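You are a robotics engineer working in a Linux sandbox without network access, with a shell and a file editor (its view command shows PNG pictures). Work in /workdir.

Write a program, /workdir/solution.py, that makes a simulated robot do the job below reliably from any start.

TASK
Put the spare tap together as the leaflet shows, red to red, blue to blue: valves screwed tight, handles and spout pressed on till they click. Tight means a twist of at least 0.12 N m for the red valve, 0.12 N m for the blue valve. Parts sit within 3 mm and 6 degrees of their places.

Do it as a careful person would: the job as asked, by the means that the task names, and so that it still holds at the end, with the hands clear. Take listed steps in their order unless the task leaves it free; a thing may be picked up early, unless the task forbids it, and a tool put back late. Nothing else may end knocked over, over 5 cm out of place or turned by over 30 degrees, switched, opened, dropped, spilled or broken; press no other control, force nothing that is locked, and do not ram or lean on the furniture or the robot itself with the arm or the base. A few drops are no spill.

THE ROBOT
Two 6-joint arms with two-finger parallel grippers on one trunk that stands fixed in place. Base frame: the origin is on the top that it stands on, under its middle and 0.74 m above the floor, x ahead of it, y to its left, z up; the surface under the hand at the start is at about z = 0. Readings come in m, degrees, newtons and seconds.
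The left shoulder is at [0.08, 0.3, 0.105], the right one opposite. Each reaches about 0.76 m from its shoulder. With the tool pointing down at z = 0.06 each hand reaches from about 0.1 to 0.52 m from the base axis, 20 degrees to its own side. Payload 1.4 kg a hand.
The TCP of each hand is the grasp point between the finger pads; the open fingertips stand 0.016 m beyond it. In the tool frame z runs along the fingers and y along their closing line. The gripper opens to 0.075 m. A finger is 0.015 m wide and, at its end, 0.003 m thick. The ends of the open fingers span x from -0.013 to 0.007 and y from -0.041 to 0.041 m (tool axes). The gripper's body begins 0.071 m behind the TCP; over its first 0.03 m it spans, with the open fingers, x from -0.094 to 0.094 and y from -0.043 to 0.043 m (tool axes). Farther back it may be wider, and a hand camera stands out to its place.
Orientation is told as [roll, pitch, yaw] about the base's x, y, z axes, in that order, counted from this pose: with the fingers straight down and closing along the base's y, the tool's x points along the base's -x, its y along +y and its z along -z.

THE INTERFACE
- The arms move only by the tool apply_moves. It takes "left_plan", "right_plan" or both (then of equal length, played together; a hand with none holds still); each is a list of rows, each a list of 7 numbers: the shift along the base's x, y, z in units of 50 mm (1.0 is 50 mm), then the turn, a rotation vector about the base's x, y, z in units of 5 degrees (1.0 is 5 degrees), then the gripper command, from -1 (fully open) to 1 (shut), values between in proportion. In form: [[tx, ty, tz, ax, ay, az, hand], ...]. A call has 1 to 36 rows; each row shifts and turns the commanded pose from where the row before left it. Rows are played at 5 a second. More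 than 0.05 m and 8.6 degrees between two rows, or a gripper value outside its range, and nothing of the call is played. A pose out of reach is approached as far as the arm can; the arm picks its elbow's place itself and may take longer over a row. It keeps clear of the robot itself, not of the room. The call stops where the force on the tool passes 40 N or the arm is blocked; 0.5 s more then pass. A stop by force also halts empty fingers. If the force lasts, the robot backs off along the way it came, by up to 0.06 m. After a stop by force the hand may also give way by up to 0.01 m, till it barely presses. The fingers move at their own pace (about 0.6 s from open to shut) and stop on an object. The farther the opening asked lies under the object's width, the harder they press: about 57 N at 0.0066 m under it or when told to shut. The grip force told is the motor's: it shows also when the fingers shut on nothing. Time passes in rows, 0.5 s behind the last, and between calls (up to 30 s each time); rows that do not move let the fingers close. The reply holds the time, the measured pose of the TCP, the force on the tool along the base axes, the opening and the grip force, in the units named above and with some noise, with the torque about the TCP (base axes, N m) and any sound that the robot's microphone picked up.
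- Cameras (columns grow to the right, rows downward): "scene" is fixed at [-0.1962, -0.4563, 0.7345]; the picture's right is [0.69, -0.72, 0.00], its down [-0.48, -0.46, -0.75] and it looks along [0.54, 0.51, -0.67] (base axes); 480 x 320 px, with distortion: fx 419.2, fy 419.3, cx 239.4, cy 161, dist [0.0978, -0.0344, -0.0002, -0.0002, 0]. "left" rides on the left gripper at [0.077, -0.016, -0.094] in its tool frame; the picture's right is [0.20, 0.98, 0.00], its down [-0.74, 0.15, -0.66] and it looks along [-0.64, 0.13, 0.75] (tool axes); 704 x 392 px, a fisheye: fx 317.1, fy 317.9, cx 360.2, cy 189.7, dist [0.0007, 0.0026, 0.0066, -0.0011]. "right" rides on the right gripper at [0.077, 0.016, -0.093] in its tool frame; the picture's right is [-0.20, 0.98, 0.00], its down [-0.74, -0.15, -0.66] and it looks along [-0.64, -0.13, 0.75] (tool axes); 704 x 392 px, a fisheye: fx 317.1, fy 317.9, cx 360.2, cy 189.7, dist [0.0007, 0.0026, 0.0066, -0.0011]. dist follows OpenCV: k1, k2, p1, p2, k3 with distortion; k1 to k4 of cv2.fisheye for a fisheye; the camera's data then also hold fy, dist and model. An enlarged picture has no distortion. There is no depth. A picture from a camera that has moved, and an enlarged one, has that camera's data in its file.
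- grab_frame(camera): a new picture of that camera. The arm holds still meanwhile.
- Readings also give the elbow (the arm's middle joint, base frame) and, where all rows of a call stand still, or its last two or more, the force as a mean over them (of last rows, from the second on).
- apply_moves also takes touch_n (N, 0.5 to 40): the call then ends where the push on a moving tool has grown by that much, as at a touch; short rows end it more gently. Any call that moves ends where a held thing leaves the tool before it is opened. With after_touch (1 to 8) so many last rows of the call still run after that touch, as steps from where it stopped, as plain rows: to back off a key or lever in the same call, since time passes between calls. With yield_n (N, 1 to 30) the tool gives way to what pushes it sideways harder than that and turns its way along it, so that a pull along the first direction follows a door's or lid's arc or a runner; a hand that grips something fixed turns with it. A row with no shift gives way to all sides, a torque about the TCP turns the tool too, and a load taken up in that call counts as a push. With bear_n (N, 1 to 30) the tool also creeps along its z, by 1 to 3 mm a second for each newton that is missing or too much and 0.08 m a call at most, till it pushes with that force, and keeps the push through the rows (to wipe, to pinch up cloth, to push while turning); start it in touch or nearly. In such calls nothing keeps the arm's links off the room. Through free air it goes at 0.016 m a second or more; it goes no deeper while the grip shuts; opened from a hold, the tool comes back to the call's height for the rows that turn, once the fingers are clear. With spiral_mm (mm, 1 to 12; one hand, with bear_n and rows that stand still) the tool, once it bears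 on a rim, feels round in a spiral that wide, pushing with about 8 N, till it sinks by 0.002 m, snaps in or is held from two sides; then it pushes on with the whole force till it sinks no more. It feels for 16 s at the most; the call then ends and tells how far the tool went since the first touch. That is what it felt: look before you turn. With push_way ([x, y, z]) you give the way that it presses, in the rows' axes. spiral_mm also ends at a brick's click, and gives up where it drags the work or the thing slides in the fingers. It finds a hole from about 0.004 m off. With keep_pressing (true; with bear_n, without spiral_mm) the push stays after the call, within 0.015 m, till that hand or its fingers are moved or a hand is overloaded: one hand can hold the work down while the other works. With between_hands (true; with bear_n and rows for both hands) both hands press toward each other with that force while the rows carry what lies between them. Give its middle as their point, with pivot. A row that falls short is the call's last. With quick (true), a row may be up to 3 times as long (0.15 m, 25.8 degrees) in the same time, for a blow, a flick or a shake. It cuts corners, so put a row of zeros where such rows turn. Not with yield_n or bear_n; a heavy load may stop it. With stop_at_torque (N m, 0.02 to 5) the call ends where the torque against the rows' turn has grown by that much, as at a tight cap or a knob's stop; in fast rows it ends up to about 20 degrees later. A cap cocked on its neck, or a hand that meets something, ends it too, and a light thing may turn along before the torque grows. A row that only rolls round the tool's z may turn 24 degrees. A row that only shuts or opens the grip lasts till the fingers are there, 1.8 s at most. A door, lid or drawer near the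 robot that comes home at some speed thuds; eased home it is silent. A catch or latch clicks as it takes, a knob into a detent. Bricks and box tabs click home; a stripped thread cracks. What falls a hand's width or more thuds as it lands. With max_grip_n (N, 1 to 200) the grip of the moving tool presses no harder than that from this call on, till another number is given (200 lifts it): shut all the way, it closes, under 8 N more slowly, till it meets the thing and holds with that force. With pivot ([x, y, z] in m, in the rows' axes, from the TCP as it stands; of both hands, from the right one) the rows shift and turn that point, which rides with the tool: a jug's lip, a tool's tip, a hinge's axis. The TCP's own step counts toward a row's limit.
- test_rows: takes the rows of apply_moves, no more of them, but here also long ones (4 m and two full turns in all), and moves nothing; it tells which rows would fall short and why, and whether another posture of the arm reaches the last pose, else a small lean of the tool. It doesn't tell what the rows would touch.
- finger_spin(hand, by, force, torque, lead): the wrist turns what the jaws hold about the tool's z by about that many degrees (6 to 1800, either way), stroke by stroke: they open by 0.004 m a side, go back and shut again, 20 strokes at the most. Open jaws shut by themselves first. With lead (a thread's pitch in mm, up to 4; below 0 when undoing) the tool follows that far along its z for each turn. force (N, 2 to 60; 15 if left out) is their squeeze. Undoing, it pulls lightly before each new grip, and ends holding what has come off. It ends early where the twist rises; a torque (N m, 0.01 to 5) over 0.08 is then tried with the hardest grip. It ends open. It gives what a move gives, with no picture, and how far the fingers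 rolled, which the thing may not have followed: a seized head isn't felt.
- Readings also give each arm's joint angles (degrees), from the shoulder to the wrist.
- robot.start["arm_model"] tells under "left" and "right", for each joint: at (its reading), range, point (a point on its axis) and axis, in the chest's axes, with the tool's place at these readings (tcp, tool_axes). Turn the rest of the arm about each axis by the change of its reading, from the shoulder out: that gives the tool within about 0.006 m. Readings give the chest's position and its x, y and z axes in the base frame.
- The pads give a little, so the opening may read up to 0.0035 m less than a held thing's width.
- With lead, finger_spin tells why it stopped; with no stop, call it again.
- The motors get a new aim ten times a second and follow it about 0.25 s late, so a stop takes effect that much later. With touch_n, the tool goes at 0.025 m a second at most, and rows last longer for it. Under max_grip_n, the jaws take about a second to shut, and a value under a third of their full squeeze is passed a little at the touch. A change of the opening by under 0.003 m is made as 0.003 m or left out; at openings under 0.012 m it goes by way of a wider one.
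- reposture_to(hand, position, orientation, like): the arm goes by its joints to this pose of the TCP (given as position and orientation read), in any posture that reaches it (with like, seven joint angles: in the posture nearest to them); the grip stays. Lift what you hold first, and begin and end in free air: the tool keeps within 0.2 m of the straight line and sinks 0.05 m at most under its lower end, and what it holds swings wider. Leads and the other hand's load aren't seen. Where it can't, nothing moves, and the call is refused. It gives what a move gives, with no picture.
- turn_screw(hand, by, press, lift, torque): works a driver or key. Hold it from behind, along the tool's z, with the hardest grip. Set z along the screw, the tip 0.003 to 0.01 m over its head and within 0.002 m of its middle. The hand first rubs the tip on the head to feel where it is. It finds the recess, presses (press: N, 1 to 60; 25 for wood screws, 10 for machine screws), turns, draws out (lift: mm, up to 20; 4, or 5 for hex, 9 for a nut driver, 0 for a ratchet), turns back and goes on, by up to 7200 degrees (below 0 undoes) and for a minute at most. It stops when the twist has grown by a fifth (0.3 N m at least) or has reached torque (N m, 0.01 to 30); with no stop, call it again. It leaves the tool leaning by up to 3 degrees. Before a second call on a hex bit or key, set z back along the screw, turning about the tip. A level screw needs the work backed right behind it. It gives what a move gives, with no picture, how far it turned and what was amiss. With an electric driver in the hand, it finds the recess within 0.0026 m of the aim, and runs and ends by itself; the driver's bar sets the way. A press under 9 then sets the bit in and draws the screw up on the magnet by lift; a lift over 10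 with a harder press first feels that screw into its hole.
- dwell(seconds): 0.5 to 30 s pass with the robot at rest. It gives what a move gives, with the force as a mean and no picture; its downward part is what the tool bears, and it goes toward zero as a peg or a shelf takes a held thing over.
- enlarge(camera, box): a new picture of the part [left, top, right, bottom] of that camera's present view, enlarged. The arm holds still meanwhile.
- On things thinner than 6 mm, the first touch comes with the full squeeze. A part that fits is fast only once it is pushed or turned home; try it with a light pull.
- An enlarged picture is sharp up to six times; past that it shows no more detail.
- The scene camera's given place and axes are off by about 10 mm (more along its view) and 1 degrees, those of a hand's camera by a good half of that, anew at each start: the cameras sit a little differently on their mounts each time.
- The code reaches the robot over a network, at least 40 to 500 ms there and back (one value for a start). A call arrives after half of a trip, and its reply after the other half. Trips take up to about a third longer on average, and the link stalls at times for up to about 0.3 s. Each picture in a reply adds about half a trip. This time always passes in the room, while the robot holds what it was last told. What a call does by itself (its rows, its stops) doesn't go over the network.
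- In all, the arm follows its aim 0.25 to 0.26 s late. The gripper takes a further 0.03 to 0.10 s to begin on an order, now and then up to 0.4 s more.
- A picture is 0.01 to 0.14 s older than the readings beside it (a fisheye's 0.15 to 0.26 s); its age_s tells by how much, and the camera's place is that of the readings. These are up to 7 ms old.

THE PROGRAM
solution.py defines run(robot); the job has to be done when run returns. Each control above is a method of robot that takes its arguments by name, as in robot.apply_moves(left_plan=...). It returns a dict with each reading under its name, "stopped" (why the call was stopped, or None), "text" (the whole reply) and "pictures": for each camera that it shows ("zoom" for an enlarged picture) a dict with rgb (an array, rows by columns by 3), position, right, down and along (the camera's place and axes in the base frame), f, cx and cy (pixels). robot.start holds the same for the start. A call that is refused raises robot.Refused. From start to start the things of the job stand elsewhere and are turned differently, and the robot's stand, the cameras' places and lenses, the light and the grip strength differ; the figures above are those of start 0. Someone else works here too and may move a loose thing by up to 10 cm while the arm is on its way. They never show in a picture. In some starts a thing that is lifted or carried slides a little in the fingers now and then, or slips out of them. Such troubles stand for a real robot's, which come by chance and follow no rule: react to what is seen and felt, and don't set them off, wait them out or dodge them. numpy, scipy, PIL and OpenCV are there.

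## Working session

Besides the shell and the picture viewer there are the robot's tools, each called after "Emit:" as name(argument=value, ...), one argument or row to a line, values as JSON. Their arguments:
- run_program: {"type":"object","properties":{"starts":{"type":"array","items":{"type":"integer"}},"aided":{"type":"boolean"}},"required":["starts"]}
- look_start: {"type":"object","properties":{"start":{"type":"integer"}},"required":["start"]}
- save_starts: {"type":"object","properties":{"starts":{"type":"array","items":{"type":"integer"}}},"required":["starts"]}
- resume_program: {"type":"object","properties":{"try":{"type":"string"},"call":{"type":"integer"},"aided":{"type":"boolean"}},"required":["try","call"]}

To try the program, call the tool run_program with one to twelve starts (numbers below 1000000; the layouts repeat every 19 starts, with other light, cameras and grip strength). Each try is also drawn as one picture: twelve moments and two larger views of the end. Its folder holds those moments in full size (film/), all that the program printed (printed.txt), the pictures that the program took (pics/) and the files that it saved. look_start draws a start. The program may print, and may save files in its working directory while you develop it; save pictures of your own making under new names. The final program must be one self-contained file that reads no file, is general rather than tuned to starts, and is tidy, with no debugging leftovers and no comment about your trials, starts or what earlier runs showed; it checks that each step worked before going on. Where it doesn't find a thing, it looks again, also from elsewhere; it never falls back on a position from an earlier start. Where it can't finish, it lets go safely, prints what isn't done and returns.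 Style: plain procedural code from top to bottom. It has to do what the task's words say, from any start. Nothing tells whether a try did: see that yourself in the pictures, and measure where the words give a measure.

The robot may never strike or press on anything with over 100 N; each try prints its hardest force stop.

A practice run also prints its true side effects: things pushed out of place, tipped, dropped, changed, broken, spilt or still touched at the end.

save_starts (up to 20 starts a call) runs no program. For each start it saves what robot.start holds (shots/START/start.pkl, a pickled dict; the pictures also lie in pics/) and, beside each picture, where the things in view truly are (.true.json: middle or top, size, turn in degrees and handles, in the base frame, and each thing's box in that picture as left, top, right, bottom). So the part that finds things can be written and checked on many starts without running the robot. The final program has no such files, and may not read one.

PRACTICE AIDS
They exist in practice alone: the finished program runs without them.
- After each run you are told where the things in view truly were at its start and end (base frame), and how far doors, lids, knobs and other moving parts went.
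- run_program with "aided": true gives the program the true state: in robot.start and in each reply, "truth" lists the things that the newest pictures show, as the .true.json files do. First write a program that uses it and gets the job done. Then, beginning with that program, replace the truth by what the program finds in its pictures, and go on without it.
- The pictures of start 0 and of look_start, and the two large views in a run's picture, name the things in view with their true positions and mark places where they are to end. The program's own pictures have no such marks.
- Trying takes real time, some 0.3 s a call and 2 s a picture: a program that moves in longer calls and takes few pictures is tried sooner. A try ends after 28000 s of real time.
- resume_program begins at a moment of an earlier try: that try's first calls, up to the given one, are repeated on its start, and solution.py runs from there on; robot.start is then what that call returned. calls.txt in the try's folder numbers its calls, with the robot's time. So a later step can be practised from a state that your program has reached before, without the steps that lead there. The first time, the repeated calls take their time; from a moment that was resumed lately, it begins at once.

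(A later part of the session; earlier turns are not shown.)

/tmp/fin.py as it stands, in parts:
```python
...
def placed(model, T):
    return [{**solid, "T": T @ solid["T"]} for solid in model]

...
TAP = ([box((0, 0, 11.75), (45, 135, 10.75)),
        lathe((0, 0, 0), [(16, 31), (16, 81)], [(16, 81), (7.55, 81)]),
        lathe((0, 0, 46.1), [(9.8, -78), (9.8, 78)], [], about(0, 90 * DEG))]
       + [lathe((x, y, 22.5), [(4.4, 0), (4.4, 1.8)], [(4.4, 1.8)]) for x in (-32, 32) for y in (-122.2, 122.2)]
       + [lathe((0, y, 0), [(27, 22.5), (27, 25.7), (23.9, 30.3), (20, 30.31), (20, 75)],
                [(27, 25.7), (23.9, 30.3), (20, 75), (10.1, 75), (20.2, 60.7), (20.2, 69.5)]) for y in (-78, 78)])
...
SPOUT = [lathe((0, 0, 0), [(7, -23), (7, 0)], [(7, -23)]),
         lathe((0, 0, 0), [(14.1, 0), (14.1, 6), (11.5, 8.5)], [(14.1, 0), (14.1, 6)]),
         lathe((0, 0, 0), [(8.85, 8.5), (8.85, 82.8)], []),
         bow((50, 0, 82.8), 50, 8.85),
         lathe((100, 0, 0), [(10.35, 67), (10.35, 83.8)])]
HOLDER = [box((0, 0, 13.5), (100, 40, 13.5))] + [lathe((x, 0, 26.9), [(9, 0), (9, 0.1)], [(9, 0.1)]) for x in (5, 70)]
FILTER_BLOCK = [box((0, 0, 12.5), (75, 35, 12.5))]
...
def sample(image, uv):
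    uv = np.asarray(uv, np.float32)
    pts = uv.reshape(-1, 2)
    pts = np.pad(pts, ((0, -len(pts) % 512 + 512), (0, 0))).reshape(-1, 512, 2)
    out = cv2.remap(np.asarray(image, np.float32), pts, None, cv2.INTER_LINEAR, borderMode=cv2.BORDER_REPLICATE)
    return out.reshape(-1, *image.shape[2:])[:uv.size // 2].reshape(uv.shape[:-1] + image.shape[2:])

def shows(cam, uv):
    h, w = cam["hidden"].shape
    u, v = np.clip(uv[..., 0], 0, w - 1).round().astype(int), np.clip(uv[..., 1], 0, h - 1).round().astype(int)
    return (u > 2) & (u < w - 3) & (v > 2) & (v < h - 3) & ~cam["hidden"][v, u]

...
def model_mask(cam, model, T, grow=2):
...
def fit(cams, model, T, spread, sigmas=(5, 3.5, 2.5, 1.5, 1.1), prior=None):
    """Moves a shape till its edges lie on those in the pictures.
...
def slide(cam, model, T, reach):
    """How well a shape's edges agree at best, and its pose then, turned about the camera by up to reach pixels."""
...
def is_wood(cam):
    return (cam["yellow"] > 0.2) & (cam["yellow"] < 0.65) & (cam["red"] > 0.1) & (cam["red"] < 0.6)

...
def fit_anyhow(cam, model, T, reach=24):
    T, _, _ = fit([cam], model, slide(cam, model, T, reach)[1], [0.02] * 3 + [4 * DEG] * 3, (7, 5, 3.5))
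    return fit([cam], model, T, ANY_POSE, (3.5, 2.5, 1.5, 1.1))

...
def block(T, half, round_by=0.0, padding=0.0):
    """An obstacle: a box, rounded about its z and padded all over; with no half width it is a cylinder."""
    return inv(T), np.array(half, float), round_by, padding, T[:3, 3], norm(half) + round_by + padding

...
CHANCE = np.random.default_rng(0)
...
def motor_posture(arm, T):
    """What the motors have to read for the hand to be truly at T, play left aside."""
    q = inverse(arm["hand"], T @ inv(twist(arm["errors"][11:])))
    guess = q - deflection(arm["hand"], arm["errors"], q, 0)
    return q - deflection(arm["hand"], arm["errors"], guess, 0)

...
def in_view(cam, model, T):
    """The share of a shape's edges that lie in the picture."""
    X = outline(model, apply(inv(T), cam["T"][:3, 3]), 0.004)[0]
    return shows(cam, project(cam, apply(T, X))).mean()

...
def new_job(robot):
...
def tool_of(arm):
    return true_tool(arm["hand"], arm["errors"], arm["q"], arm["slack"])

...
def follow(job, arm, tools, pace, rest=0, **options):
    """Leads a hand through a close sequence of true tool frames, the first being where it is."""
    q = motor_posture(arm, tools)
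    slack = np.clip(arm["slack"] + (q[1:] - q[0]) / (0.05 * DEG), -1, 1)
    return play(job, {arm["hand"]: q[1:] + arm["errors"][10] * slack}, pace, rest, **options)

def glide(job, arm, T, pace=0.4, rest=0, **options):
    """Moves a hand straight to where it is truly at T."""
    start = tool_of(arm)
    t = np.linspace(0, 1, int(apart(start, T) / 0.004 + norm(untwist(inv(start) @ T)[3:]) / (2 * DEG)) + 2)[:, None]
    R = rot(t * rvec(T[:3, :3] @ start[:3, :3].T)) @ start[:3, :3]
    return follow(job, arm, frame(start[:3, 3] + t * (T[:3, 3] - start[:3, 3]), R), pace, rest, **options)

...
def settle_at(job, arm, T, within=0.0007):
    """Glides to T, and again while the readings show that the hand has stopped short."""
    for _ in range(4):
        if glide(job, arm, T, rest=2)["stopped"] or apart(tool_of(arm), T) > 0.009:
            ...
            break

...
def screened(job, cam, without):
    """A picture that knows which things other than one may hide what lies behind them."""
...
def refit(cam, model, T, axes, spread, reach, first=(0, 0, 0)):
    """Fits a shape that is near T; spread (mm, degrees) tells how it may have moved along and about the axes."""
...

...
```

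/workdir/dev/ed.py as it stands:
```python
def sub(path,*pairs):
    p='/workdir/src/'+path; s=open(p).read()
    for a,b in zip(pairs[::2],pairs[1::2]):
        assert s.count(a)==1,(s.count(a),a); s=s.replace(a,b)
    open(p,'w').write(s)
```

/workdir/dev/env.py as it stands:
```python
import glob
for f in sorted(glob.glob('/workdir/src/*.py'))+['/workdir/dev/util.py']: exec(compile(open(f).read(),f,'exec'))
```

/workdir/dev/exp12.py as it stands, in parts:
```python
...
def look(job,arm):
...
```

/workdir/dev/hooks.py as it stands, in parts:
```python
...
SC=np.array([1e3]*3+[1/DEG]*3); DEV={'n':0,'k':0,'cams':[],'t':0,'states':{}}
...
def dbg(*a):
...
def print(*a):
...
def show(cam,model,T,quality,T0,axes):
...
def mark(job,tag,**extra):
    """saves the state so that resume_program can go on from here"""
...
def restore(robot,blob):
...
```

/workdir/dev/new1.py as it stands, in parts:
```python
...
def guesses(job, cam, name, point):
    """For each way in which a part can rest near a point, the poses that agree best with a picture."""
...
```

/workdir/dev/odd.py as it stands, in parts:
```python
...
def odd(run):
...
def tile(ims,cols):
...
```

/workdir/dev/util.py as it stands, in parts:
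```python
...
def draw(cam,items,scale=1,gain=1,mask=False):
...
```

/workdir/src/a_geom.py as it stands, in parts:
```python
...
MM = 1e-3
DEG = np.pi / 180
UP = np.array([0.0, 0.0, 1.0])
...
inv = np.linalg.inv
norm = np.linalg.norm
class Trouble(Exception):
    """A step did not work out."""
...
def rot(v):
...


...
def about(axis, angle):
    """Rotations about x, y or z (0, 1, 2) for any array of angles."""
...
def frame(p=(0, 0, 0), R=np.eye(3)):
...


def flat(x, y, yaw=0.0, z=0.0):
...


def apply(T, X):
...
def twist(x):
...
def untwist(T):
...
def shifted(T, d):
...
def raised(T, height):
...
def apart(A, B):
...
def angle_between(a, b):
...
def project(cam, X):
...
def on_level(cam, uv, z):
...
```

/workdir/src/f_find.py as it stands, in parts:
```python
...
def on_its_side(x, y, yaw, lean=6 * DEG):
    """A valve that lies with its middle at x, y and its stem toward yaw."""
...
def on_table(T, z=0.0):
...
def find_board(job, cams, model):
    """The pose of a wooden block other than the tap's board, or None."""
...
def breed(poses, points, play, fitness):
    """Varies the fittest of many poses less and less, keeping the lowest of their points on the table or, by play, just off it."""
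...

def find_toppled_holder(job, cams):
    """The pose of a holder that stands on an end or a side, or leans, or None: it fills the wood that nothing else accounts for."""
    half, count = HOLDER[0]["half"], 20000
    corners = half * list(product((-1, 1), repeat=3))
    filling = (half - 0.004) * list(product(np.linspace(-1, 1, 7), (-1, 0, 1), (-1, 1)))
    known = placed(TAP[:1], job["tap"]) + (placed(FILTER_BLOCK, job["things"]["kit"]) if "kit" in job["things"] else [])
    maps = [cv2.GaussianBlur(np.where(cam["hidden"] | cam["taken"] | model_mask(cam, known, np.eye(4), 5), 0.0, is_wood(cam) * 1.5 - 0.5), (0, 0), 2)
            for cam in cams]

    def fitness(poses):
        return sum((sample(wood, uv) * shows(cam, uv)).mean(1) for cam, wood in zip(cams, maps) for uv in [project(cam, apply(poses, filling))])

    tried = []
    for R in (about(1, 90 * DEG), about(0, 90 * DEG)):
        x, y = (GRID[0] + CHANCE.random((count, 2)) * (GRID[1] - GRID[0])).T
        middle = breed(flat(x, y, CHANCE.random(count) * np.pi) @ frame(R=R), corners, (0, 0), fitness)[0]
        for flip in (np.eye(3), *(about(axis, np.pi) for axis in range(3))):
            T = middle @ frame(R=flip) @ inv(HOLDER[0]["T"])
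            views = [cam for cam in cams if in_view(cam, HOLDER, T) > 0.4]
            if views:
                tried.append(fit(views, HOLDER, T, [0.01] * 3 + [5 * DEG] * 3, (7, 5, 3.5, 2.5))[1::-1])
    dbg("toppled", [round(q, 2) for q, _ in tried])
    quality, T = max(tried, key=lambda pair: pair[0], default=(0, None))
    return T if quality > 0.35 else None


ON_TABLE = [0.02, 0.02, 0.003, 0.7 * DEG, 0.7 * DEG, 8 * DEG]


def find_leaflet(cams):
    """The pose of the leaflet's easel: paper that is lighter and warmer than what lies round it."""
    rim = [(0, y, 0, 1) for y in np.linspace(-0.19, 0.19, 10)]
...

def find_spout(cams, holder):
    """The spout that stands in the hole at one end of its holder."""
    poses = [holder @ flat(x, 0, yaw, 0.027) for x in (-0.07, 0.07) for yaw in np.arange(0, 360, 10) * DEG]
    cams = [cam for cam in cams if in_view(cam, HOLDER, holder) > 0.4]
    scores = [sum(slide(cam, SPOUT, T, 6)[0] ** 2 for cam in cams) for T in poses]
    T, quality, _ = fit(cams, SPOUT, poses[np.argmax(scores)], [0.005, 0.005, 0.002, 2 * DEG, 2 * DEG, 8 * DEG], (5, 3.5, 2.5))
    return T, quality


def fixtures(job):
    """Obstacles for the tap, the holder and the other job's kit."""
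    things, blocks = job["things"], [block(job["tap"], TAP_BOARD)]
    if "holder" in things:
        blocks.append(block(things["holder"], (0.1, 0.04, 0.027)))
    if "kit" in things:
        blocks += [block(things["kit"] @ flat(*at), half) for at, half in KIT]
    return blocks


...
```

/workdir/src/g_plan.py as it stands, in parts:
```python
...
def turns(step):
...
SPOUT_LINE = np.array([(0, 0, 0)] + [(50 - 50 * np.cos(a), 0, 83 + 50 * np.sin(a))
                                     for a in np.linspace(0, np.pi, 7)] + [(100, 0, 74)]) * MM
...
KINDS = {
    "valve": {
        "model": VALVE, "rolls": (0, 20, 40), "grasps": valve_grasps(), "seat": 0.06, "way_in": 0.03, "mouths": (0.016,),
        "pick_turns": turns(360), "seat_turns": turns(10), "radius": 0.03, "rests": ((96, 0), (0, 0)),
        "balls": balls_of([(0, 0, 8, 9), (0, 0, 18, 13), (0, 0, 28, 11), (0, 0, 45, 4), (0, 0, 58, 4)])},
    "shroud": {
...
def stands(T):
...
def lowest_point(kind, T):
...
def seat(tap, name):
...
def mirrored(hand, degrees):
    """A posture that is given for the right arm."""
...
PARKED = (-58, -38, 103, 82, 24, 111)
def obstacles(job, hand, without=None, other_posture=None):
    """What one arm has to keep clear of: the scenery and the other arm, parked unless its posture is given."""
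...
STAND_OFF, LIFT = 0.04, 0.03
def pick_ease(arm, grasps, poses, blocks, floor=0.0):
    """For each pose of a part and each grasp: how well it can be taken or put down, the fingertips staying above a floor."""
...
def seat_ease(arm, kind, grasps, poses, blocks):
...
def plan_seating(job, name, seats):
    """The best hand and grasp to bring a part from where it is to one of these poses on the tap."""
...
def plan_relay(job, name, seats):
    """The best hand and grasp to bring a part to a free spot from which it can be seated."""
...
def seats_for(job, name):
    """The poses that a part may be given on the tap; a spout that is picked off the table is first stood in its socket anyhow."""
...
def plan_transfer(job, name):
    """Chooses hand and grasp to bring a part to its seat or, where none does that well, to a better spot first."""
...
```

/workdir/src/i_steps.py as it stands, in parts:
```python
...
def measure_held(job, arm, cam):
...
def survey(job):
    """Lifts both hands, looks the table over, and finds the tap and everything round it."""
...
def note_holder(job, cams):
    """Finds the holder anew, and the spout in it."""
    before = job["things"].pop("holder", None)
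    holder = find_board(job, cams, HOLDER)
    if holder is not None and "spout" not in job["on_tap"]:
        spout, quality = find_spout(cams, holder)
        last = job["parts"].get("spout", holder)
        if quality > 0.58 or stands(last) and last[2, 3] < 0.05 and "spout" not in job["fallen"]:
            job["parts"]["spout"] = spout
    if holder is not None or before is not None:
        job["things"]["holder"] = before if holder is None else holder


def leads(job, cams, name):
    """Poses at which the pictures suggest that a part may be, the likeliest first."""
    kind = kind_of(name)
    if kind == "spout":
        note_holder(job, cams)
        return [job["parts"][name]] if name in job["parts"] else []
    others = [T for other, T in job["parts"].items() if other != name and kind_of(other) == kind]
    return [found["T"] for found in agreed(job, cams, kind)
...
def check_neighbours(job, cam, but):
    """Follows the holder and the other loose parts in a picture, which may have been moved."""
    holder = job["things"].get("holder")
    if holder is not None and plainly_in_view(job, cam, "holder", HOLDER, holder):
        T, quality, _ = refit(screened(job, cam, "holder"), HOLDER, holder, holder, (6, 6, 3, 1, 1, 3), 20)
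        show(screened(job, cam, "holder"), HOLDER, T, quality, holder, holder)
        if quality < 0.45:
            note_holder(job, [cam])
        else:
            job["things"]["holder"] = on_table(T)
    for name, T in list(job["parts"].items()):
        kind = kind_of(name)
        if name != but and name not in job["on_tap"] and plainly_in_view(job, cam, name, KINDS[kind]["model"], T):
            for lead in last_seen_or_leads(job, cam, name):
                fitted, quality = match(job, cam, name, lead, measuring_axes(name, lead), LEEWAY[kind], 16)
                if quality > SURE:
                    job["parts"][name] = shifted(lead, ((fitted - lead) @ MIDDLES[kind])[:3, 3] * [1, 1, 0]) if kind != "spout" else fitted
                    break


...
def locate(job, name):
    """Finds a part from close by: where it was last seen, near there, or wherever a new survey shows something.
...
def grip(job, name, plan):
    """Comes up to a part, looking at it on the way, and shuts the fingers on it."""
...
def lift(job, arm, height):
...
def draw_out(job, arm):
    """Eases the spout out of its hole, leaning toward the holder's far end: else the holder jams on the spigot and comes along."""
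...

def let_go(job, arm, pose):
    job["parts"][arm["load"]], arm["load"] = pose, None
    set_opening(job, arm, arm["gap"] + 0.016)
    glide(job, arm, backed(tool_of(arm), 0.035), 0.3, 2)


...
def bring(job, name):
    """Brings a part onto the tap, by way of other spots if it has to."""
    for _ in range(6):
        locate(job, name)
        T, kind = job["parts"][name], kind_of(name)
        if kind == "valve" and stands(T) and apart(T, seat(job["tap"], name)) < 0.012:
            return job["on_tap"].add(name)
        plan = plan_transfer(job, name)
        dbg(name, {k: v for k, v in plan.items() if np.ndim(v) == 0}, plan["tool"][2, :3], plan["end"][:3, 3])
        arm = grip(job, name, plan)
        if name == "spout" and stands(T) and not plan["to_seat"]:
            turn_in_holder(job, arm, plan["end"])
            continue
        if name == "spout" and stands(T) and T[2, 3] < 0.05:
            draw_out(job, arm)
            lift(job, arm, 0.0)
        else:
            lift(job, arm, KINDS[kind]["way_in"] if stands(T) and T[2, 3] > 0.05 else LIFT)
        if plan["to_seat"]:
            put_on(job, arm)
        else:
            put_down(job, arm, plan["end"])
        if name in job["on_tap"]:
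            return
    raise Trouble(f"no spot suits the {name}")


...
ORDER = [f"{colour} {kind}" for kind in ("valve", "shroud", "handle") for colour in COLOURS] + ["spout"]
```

```bash
cd /workdir; cat > dev/t46.py <<'EOF'
exec(open('dev/odd.py').read())
job,cams,_,_=odd(sys.argv[1])
H0=flat(.247,-.41,12*DEG,.1)@frame(R=about(1,105*DEG))@frame(R=about(2,np.pi))@inv(HOLDER[0]['T'])
V=[c for c in cams if in_view(c,HOLDER,H0)>.1]
H,q,_=fit(V,HOLDER,H0,[.01]*3+[5*DEG]*3,(9,7,5,3.5,2.5)); print(q,H,H@HOLDER[0]['T'][:,3])
ims=[]
for c in cams:
    if c['hand']=='right':
        im=draw(c,[(HOLDER,H)]); ims.append(im); print(c['hand'],in_view(c,HOLDER,H),c['T'][:3,3],len(cams))
tile(ims,2)
EOF
python3 dev/t46.py 035_start22
```

```text
0.512640340915405 [[ 0.31  0.23  0.92  0.23]
 [ 0.07 -0.97  0.22 -0.41]
 [ 0.95  0.   -0.32  0.1 ]
 [ 0.    0.    0.    1.  ]] [ 0.24 -0.41  0.09  1.  ]
right 0.8571428571428571 [ 0.23 -0.4   0.41] 10
right 0.0 [ 0.31 -0.19  0.48] 10
right 0.0 [ 0.18 -0.12  0.46] 10
right 0.0 [ 0.24 -0.23  0.48] 10
right 0.6815476190476191 [ 0.24 -0.36  0.44] 10
```

View /workdir/v/a.jpg

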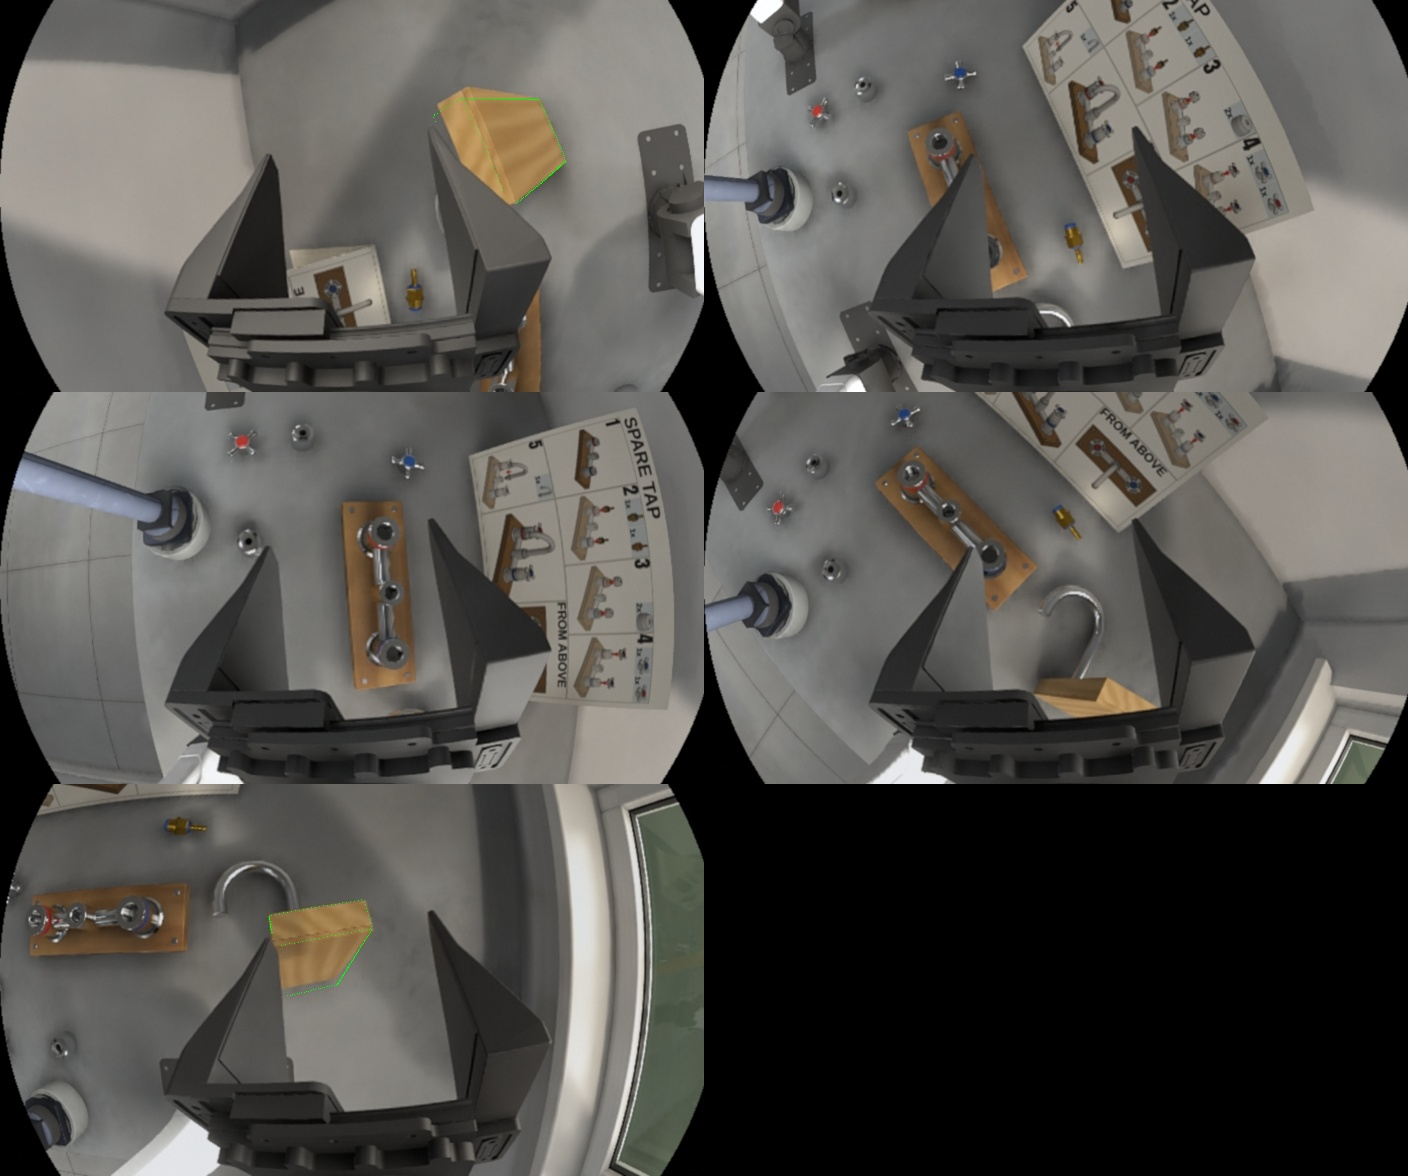

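```bash
cd /workdir; cat > /tmp/e3.py <<'EOF'
exec(open('dev/ed.py').read())
s=open('src/f_find.py').read()
a=s.index('def find_toppled_holder'); b=s.index('ON_TABLE = [0.02')
s=s[:a]+'''def find_toppled_holder(job, cams):
    """The pose of a holder that stands on an end or a side, or leans, or None: its outline covers the wood that nothing else accounts for."""
    half, cells = HOLDER[0]["half"], [(np.arange(n) + 0.5) * 2 / n - 1 for n in (10, 4, 2)]
    axes, skin = zip(*((k, p) for k in range(3) for p in product(*cells[:k], (-1, 1), *cells[k + 1:])))
    skin, normals, corners = half * skin, np.diag((10, 4, 2) / half)[list(axes)], half * list(product((-1, 1), repeat=3))
    known = placed(TAP[:1], job["tap"]) + (placed(FILTER_BLOCK, job["things"]["kit"]) if "kit" in job["things"] else [])
    maps = [(cam, (is_wood(cam) * 2.0 - 1) * ~(cam["hidden"] | cam["taken"] | model_mask(cam, known, np.eye(4), 12))) for cam in cams]
    maps = [(cam, cv2.GaussianBlur(wood, (0, 0), 3)) for cam, wood in maps]
    maps = [(cam, wood) for cam, wood in maps if (wood > 0.8).sum() > 600]

    def fitness(poses):
        covered = 0
        for cam, wood in maps:
            sight, uv = (inv(poses) @ cam["T"][:, 3])[:, None, :3] - skin, project(cam, apply(poses, skin))
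            covered += (np.abs((sight * normals).sum(-1)) / norm(sight, axis=-1) ** 3 * sample(wood, uv) * shows(cam, uv)).sum(1)
        return covered

    tried = []
    for (cam, wood), axis in product(maps, (0, 1)):
        places = on_level(cam, CHANCE.choice(np.argwhere(wood.T > 0.8), 3000), 0.1)
        middle = breed(frame(places, about(2, CHANCE.random(3000) * np.pi) @ about(axis, 90 * DEG)), corners, (0, 0), fitness)[0]
        for view, _ in maps:
            T, quality, _ = fit_anyhow(view, HOLDER[:1], middle @ inv(HOLDER[0]["T"]), 12)
            low = apply(T @ HOLDER[0]["T"], corners)[:, 2].min()
            tried.append((quality * in_view(view, HOLDER[:1], T) ** 0.5 - 5 * abs(low), raised(T, -low)))
            dbg("toppled", round(quality, 2), round(tried[-1][0], 2), round(low / MM), middle[:3, 3] / MM, middle[:3, 0], middle[:3, 2])
    quality, T = max(tried, key=lambda pair: pair[0], default=(0, None))
    return T if quality > 0.4 else None


'''+s[b:]
open('src/f_find.py','w').write(s)
EOF
python3 /tmp/e3.py; cat > dev/t45.py <<'EOF'
exec(open('dev/odd.py').read())
ims=[]
for s in sys.argv[1:]:
    job,cams,_,_=odd(s)
    t0=time.time(); H=find_toppled_holder(job,cams); print(time.time()-t0)
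    if H is not None:
        print('mid',(H@HOLDER[0]['T'])[:3,3]*1e3,H[:3,0],H[:3,2]); job['things']['holder']=H
        R=[]
        for F in (H,H@frame([0,0,.027],about(0,np.pi))):
            job['things']['holder']=F
            S,q=find_spout([screened(job,c,'spout') for c in cams],F); print(q,untwist(inv(F)@S)*SC); R.append((q,S))
        ims+=[draw(c,[(HOLDER,H),(SPOUT,max(R,key=lambda p:p[0])[1])]) for c in cams if in_view(c,HOLDER,H)>.3][:2]
tile(ims,2)
EOF
python3 dev/t45.py 035_start3 035_start22 035_start41
```

```text
toppled 0.7 0.6 8 [ 242.61 -407.59  100.79] [-0.3  -0.05 -0.95] [ 0.91  0.28 -0.3 ]
toppled 0.73 0.59 -1 [ 242.61 -407.59  100.79] [-0.3  -0.05 -0.95] [ 0.91  0.28 -0.3 ]
toppled 0.71 0.61 8 [ 242.69 -408.13  101.19] [-0.31 -0.05 -0.95] [ 0.9   0.3  -0.31]
toppled 0.73 0.59 -1 [ 242.69 -408.13  101.19] [-0.31 -0.05 -0.95] [ 0.9   0.3  -0.31]
toppled 0.71 0.61 8 [ 243.95 -408.24  100.79] [-0.29 -0.05 -0.96] [ 0.92  0.26 -0.29]
toppled 0.73 0.59 -1 [ 243.95 -408.24  100.79] [-0.29 -0.05 -0.96] [ 0.92  0.26 -0.29]
toppled 0.76 0.71 0 [ 241.68 -408.05  101.07] [-0.32 -0.04 -0.95] [-0.91 -0.28  0.32]
toppled 0.73 0.59 -1 [ 241.68 -408.05  101.07] [-0.32 -0.04 -0.95] [-0.91 -0.28  0.32]
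2.5301482677459717
mid [ 238.09 -411.15  100.27] [-0.29 -0.04 -0.96] [-0.94 -0.2   0.29]
0.17534422601264127 [  69.75   -0.85   27.56    2.      1.39 -101.07]
0.41123490774741767 [ 65.42   4.57  28.01   0.03  -0.11 105.45]
toppled 0.77 0.72 2 [ 242.15 -406.36  100.45] [0.31 0.03 0.95] [-0.94 -0.18  0.31]
toppled 0.75 0.61 1 [ 242.15 -406.36  100.45] [0.31 0.03 0.95] [-0.94 -0.18  0.31]
toppled 0.78 0.73 2 [ 243.35 -408.96  100.97] [-0.28 -0.07 -0.96] [ 0.95  0.12 -0.28]
toppled 0.75 0.6 1 [ 243.35 -408.96  100.97] [-0.28 -0.07 -0.96] [ 0.95  0.12 -0.28]
toppled 0.78 0.73 2 [ 244.76 -409.73  100.42] [-0.27 -0.06 -0.96] [ 0.95  0.15 -0.28]
toppled 0.75 0.61 1 [ 244.76 -409.73  100.42] [-0.27 -0.06 -0.96] [ 0.95  0.15 -0.28]
toppled 0.78 0.73 2 [ 242.23 -405.38  101.33] [-0.29 -0.   -0.96] [-0.94 -0.16  0.29]
toppled 0.75 0.6 1 [ 242.23 -405.38  101.33] [-0.29 -0.   -0.96] [-0.94 -0.16  0.29]
2.5013046264648438
mid [ 238.88 -411.06  100.32] [-0.28 -0.05 -0.96] [ 0.94  0.21 -0.28]
0.38320632716638603 [ 66.29   1.67  28.49   0.25  -2.86 127.59]
0.14855662609446532 [  70.75   -0.34   26.97    1.51    1.48 -118.79]
toppled 0.78 0.73 0 [ 243.85 -405.95  100.51] [0.27 0.02 0.96] [ 0.95  0.14 -0.27]
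toppled 0.81 0.51 -4 [ 243.85 -405.95  100.51] [0.27 0.02 0.96] [ 0.95  0.14 -0.27]
toppled 0.75 0.61 -2 [ 243.85 -405.95  100.51] [0.27 0.02 0.96] [ 0.95  0.14 -0.27]
toppled 0.78 0.73 0 [ 244.01 -407.79  100.08] [-0.27 -0.03 -0.96] [-0.95 -0.13  0.28]
toppled 0.81 0.51 -5 [ 244.01 -407.79  100.08] [-0.27 -0.03 -0.96] [-0.95 -0.13  0.28]
toppled 0.75 0.6 -2 [ 244.01 -407.79  100.08] [-0.27 -0.03 -0.96] [-0.95 -0.13  0.28]
toppled 0.78 0.73 0 [ 242.95 -405.53  100.41] [-0.27 -0.02 -0.96] [ 0.95  0.13 -0.28]
toppled 0.81 0.51 -4 [ 242.95 -405.53  100.41] [-0.27 -0.02 -0.96] [ 0.95  0.13 -0.28]
toppled 0.76 0.61 -2 [ 242.95 -405.53  100.41] [-0.27 -0.02 -0.96] [ 0.95  0.13 -0.28]
toppled 0.74 0.69 1 [ 245.01 -407.97  100.17] [-0.28 -0.09 -0.96] [ 0.93  0.24 -0.29]
toppled 0.8 0.48 -9 [ 245.01 -407.97  100.17] [-0.28 -0.09 -0.96] [ 0.93  0.24 -0.29]
toppled 0.75 0.61 -2 [ 245.01 -407.97  100.17] [-0.28 -0.09 -0.96] [ 0.93  0.24 -0.29]
toppled 0.78 0.73 0 [ 242.92 -406.8   100.01] [0.27 0.03 0.96] [ 0.95  0.13 -0.27]
toppled 0.81 0.51 -4 [ 242.92 -406.8   100.01] [0.27 0.03 0.96] [ 0.95  0.13 -0.27]
toppled 0.76 0.61 -2 [ 242.92 -406.8   100.01] [0.27 0.03 0.96] [ 0.95  0.13 -0.27]
toppled 0.78 0.73 0 [ 243.18 -408.02  100.04] [-0.28 -0.02 -0.96] [ 0.96  0.1  -0.28]
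toppled 0.81 0.51 -4 [ 243.18 -408.02  100.04] [-0.28 -0.02 -0.96] [ 0.96  0.1  -0.28]
toppled 0.75 0.61 -2 [ 243.18 -408.02  100.04] [-0.28 -0.02 -0.96] [ 0.96  0.1  -0.28]
5.5364062786102295
mid [ 238.3  -410.83  100.12] [0.28 0.05 0.96] [ 0.94  0.2  -0.29]
0.44499728777436565 [-68.03  -4.32  27.55  -0.34  -2.9  -69.86]
0.15290587833776295 [-69.24   1.37  27.38   4.61  -0.9  146.7 ]
```

View /workdir/v/a.jpg

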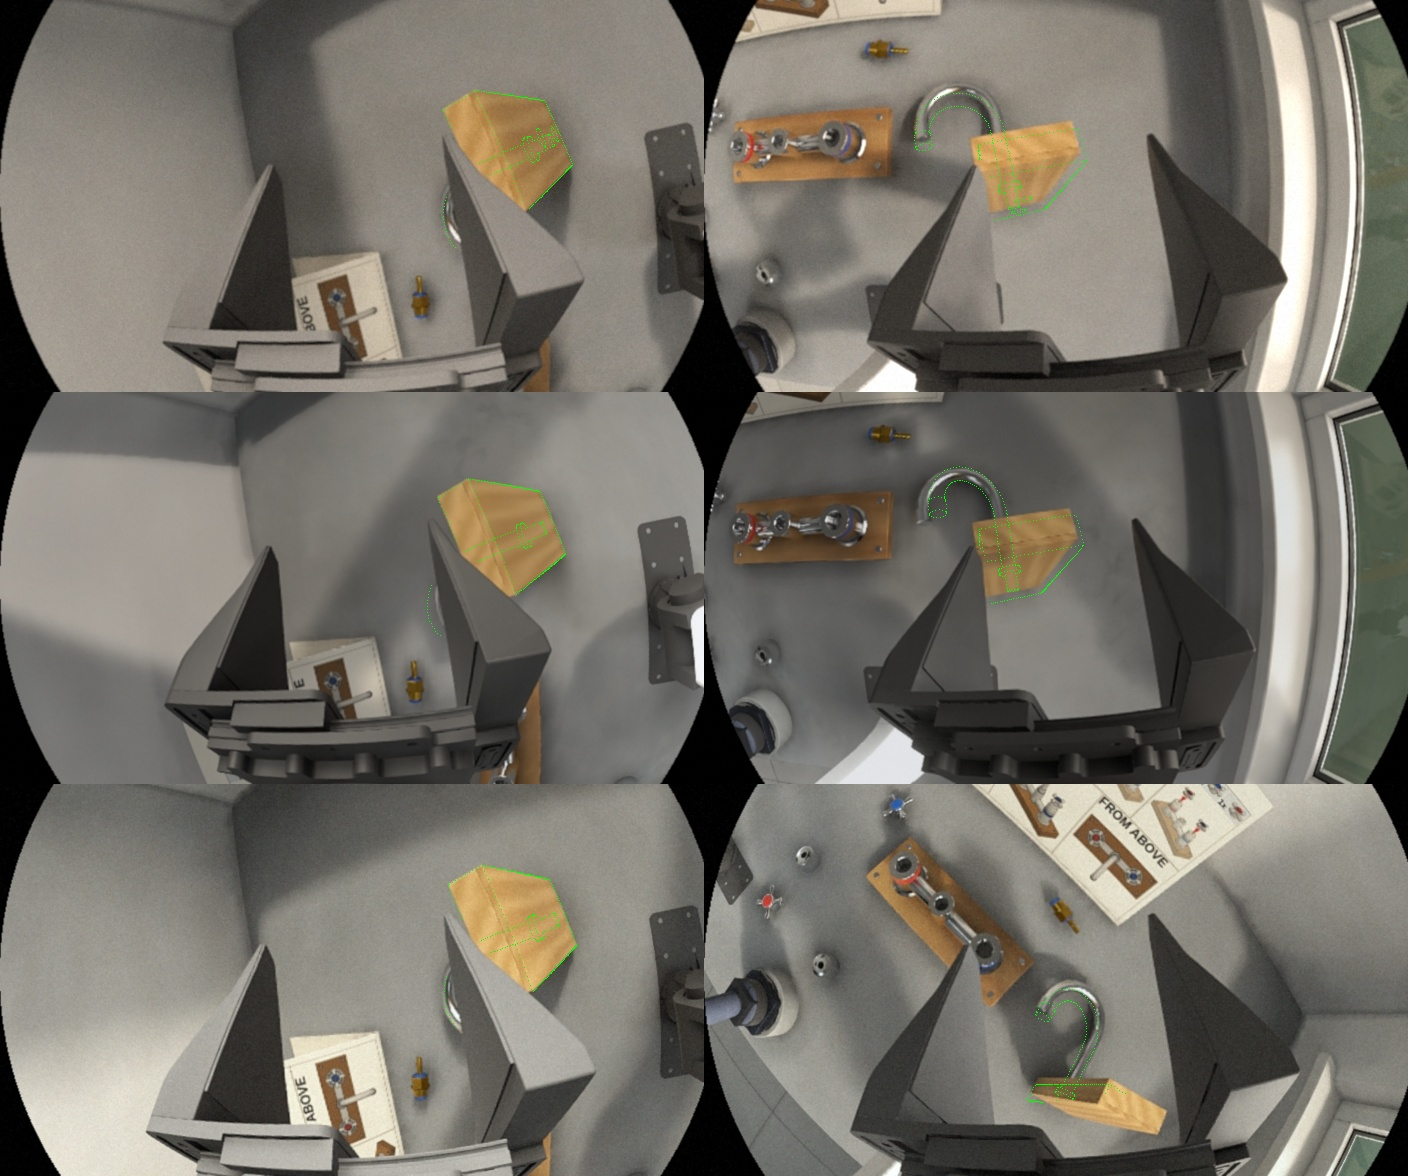

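```bash
cd /workdir; cat > /tmp/e4.py <<'EOF'
exec(open('dev/ed.py').read())
s=open('src/f_find.py').read()
a=s.index('def find_spout'); b=s.index('def fixtures')
s=s[:a]+'''SPOUT_HOLE = frame([-0.07, 0, 0.027])


def flipped(holder):
    """The four poses of the holder that fill the same room."""
    return holder @ HOLDER[0]["T"] @ frame(R=[np.eye(3), *(about(axis, np.pi) for axis in range(3))]) @ inv(HOLDER[0]["T"])


def find_spout(cams, holder):
    """The spout that sticks in the hole at one end of its holder; where that has toppled, the outlet hangs down to the table."""
    poses = (flipped(holder)[:, None] @ SPOUT_HOLE @ turns(10)).reshape(-1, 4, 4)
    outlets = apply(poses, SPOUT_LINE[-1:])[:, 0, 2]
    poses = poses[(outlets > 0) & (outlets < outlets[outlets > 0].min() + 0.02)]
    cams = [{**cam, "screen": placed(HOLDER[:1], holder) * (not stands(holder))} for cam in cams if in_view(cam, HOLDER, holder) > 0.4]
    scores = [sum(slide(cam, SPOUT, T, 6 if stands(holder) else 12)[0] ** 2 for cam in cams) for T in poses]
    T, quality, _ = fit(cams, SPOUT, poses[np.argmax(scores)], [0.005, 0.005, 0.002, 2 * DEG, 2 * DEG, 8 * DEG], (5, 3.5, 2.5))
    return T, quality


'''+s[b:]
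open('src/f_find.py','w').write(s)
sub('f_find.py','''blocks.append(block(things["holder"], (0.1, 0.04, 0.027)))''',
'''blocks.append(block(things["holder"] @ HOLDER[0]["T"], HOLDER[0]["half"], 0.0, 0.008 * (not stands(things["holder"]))))''',
'''            dbg("toppled", round(quality, 2), round(tried[-1][0], 2), round(low / MM), middle[:3, 3] / MM, middle[:3, 0], middle[:3, 2])
''','')
sub('i_steps.py',
'''    holder = find_board(job, cams, HOLDER)
    if holder is not None and "spout" not in job["on_tap"]:
        spout, quality = find_spout(cams, holder)
        last = job["parts"].get("spout", holder)
        if quality > 0.58 or stands(last) and last[2, 3] < 0.05 and "spout" not in job["fallen"]:
            job["parts"]["spout"] = spout
    if holder is not None or before is not None:
        job["things"]["holder"] = before if holder is None else holder
''','''    holder = find_board(job, cams, HOLDER)
    if holder is None:
        holder = find_toppled_holder(job, cams)
    if holder is not None and "spout" not in job["on_tap"]:
        spout, quality = find_spout(cams, holder)
        if quality > 0.58 or "spout" not in job["parts"] or sticks_in(before, job["parts"]["spout"]) and "spout" not in job["fallen"]:
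            job["parts"]["spout"] = spout
            holder = min(flipped(holder), key=lambda T: apart(T @ SPOUT_HOLE, spout))
    if holder is not None or before is not None:
        job["things"]["holder"] = before if holder is None else holder


def sticks_in(holder, spout):
    """Whether a spout is in its holder, as one that stands lower than the tap has to be."""
    return stands(spout) and spout[2, 3] < 0.05 or holder is not None and any(
        apart(T, spout) < 0.02 and angle_between(T[:3, 2], spout[:3, 2]) < 15 * DEG for T in flipped(holder) @ SPOUT_HOLE)
''',
'''            job["things"]["holder"] = on_table(T)
''','''            job["things"]["holder"] = on_table(T) if stands(T) else T
''',
'''def let_go(job, arm, pose):''','''def follow_holder(job, cam, guesses):
    """Notes the pose of the toppled holder, which is near one of these."""
    view = screened(job, cam, "holder")
    fits = [refit(view, HOLDER, T, T @ SPOUT_HOLE, (2, 4, 4, 2, 4, 1), 12) for T in guesses]
    T, quality, _ = max(fits, key=lambda found: found[1])
    show(view, HOLDER, T, quality, guesses[0], guesses[0] @ SPOUT_HOLE)
    job["things"]["holder"] = T if quality > 0.4 else guesses[0]
    return job["things"]["holder"]


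def slide_out(job, arm):
    """Frees the spout from a holder that stands on end and leans on it: stands that up straight, then eases the spigot out level.

    The spigot goes up and down a little on its way, so that the holder keeps finding its feet."""
    cam = look(job, arm)
    measure_held(job, arm, cam)
    holder, tool = follow_holder(job, cam, [job["things"]["holder"]]), tool_of(arm)
    spout = tool @ arm["held"]
    foot = flat(*apply(holder, [-0.1, 0, 0.027])[:2], np.arctan2(holder[1, 2], holder[0, 2]))

    def tipped(angle):
        return foot @ frame(R=about(1, angle)) @ inv(foot)

    straight = tipped(np.arcsin(holder[2, 2])) @ holder
    righted = tipped(np.linspace(0, np.arcsin(spout[2, 2]) + 1 * DEG, 20)) @ tool
    dbg("slide", holder[2, 2] / DEG, spout[2, 2] / DEG, untwist(inv(holder @ SPOUT_HOLE) @ spout) * SC, (righted[-1] @ arm["held"])[2, 3] / MM)
    follow(job, arm, righted, 0.05, 2)
    pulled = 0.0
    for _ in range(8):
        settle_at(job, arm, shifted(righted[-1], pulled * foot[:3, 0]))
        cam = look(job, arm)
        measure_held(job, arm, cam)
        holder = follow_holder(job, cam, [shifted(tipped(lean * DEG) @ straight, drag * foot[:3, 0]) for lean in (0, 5) for drag in (0, pulled / 2)])
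        out = apply(inv(holder @ SPOUT_HOLE), (tool_of(arm) @ arm["held"])[:3, 3])
        dbg("   out", pulled / MM, out / MM, "lean", holder[2, 2] / DEG, "drag", (inv(foot) @ holder)[0, 3] / MM, truly("valve holder"), truly("swan spout"))
        if out[2] > 0.029:
            return
        for k in range(4):
            pulled += 0.0015
            glide(job, arm, shifted(righted[-1], pulled * foot[:3, 0] + UP * 0.0012 * (-1) ** k), 0.1, 1)
    raise Trouble("the spout sticks in its holder")


def let_go(job, arm, pose):''',
'''        if name == "spout" and stands(T) and T[2, 3] < 0.05:
            draw_out(job, arm)
            lift(job, arm, 0.0)
''','''        if name == "spout" and sticks_in(job["things"].get("holder"), T):
            (draw_out if stands(T) else slide_out)(job, arm)
            lift(job, arm, 0.0 if stands(T) else LIFT)
''')
EOF
python3 /tmp/e4.py; cat >> dev/hooks.py <<'EOF'
def truly(name):
    return next(((np.round(np.array(t['centre'])*1e3).tolist(),t['yaw'],t['tilt']) for t in DEV.get('truth',[]) if t['name']==name),None)
EOF
cat > dev/exp13.py <<'EOF'


def run(robot):
    if 'BLOB' in globals(): job,x=restore(robot,BLOB)
    else:
        job=new_job(robot); survey(job); locate(job,'spout')
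        plan=plan_transfer(job,'spout'); dbg({k:v for k,v in plan.items() if np.ndim(v)==0},plan['tool'][:3],plan['end'][:3])
        grip(job,'spout',plan); mark(job,'gripped',hand=plan['hand']); x={'hand':plan['hand']}
    arm=job['arms'][x['hand']]
    dbg(sticks_in(job['things']['holder'],job['parts']['spout']),truly('valve holder'),truly('swan spout'))
    slide_out(job,arm); lift(job,arm,LIFT)
EOF
cat > dev/t47.py <<'EOF'
exec(open('dev/odd.py').read())
job,cams,_,_=odd(sys.argv[1]); note_holder(job,cams); print(job['parts']['spout'],job['things']['holder'])
for a in job['arms'].values(): a['q']=mirrored(a['hand'],PARKED)
job['parts']['red valve']=on_its_side(.205,-.733,float(sys.argv[2])*DEG)
for n in ORDER:
    txt=''
    for it in range(3):
        try: p=plan_transfer(job,n)
        except Trouble: txt+='FAIL'; break
        G=p['tool']; txt+='%s%+.0f%s:%.1f'%(p['hand'][0].upper(),np.arccos(-G[2,2])/DEG*np.sign(G[2,0]),'w%.0f/%.0f'%(p['width']*1e3,p['opening']*1e3) if 'valve' in n else 'z%.0f'%(G[2,3]*1e3) if n=='spout' else '',p['score'])+('' if p['to_seat'] else '>%s'%(p['end'][:2,3]*1e3).round())
        job['parts'][n]=p['end']
        if p['to_seat']: break
    if n=='spout': print(p['end'],p['tool'])
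    job['parts'][n]=seat(job['tap'],n); print(n,txt)
EOF
python3 dev/t47.py 035_start22 -68; python3 dev/t47.py 035_start3 112 | grep "red valve"
```

```text
[[-0.17  0.28  0.95  0.23]
 [ 0.97 -0.12  0.21 -0.41]
 [ 0.17  0.95 -0.25  0.03]
 [ 0.    0.    0.    1.  ]] [[ 0.28  0.21  0.94  0.23]
 [ 0.05 -0.98  0.21 -0.41]
 [ 0.96 -0.02 -0.28  0.1 ]
 [ 0.    0.    0.    1.  ]]
red valve R-130w19/41:1.3>[385. -93.]R+60w22/44:1.6
blue valve R-65w22/44:1.9
red shroud R+10:1.5
blue shroud R+10:1.5
red handle L-10:1.9
blue handle R-10:1.9
[[ 1.   -0.04  0.    0.29]
 [ 0.04  1.    0.   -0.19]
 [ 0.    0.    1.    0.11]
 [ 0.    0.    0.    1.  ]] [[-0.7  -0.71  0.12 -0.  ]
 [-0.7   0.71  0.12 -0.  ]
 [-0.17  0.   -0.98  0.03]
 [ 0.    0.    0.    1.  ]]
spout FAIL
red valve R+55w22/44:1.3
```

```bash
cd /workdir; cat > /tmp/a.py <<'EOF'
exec(open('dev/odd.py').read())
job,cams,_,_=odd('035_start22'); note_holder(job,cams)
for a in job['arms'].values(): a['q']=mirrored(a['hand'],PARKED)
for n in ORDER[:-1]: job['parts'][n]=seat(job['tap'],n)
S=job['parts']['spout']; print(lowest_point('spout',S),apply(S,SPOUT_LINE)[:,2]*1e3)
S=S@twist(np.r_[0,0,0,0,0,0]); P=S[:3,3]; S=frame(P,rot(-S[:3,0]*0+np.array([.21,-.97,0])*3*DEG)@S[:3,:3]@about(2,-9*DEG)); print(lowest_point('spout',S),apply(S,SPOUT_LINE)[:,2]*1e3); job['parts']['spout']=S
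arm=job['arms']['right']; G=KINDS['spout']['grasps']; B=obstacles(job,'right','spout')
pk=pick_ease(arm,G,S[None],B,lowest_point('spout',S))[0]
seats=seats_for(job,'spout'); se=seat_ease(arm,'spout',G,seats,B)
for k in np.argsort(-pk)[:14]:
    T=G['tool'][k]; W=S@T; print('%.2f'%pk[k],'z%.0f'%(T[2,3]*1e3),'lean%.0f'%(np.arccos(-T[2,2])/DEG),G['seats'][k],'toolz',W[:3,2],'toolx',W[:3,0],(motor_posture(arm,W)/DEG).round(),'seat %.1f'%se[:,k].max())
print(plan_seating(job,'spout',seats)['score'],plan_relay(job,'spout',seats)['score'])
EOF
python3 /tmp/a.py
```

```text
-0.0024919439075953564 [33.94 12.99  7.83  6.35  8.94 14.92 22.67 30.13 32.4 ]
-0.0007360803228174881 [33.94 17.19 12.28  8.97  8.13  9.99 14.06 19.24 21.05]
1.94 z58 lean75 False toolz [-0.32 -0.55 -0.78] toolx [-0.91 -0.07  0.42] [ -1.  25. 110.  68. -33.  -6.] seat 2.0
1.24 z35 lean90 False toolz [-0.07 -0.51 -0.86] toolx [-0.96 -0.21  0.2 ] [ -2.   5. 128.  52. -30. -16.] seat -9.0
1.09 z55 lean90 False toolz [-0.07 -0.51 -0.86] toolx [-0.96 -0.21  0.2 ] [ -1.  10. 124.  52. -30. -15.] seat -9.0
0.73 z70 lean90 False toolz [-0.07 -0.51 -0.86] toolx [-0.96 -0.21  0.2 ] [ -0.  13. 120.  53. -30. -14.] seat -9.0
0.72 z78 lean90 False toolz [-0.07 -0.51 -0.86] toolx [-0.96 -0.21  0.2 ] [ -0.  15. 119.  53. -30. -14.] seat -9.0
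-9.00 z72 lean120 False toolz [ 0.26  0.3  -0.92] toolx [-0.95 -0.07 -0.3 ] [-32.   5. 122.  49.  24. -38.] seat -9.0
-9.00 z72 lean120 False toolz [ 0.69 -0.1   0.71] toolx [ 0.7   0.3  -0.65] [ -45.  106.  138. -204.   25.   49.] seat -9.0
-9.00 z72 lean120 False toolz [0.6  0.34 0.72] toolx [-0.76 -0.04  0.65] [ -42.  105.  105. -191.   40. -137.] seat -9.0
-9.00 z72 lean120 False toolz [ 0.36 -0.13 -0.92] toolx [0.9  0.32 0.3 ] [-31. -25. 154.  28.   3. 133.] seat -9.0
-9.00 z73 lean120 False toolz [ 0.3   0.08 -0.95] toolx [-0.93 -0.19 -0.31] [-25.  -3. 131.  39.  12. -35.] seat -9.0
-9.00 z73 lean120 False toolz [0.65 0.12 0.75] toolx [ 0.73  0.17 -0.66] [ -52.  101.  130. -207.   36.   55.] seat -9.0
-9.00 z73 lean120 False toolz [0.65 0.12 0.75] toolx [-0.73 -0.17  0.66] [ -34.  108.  114. -188.   27. -144.] seat -9.0
-9.00 z73 lean120 False toolz [ 0.3   0.08 -0.95] toolx [0.93 0.19 0.31] [-38. -15. 147.  37.  14. 131.] seat -9.0
-9.00 z75 lean105 False toolz [ 0.18 -0.44 -0.88] toolx [-0.94 -0.33 -0.03] [ -2.  -0. 133.  37. -26. -23.] seat -9.0
-9 -9.5
```

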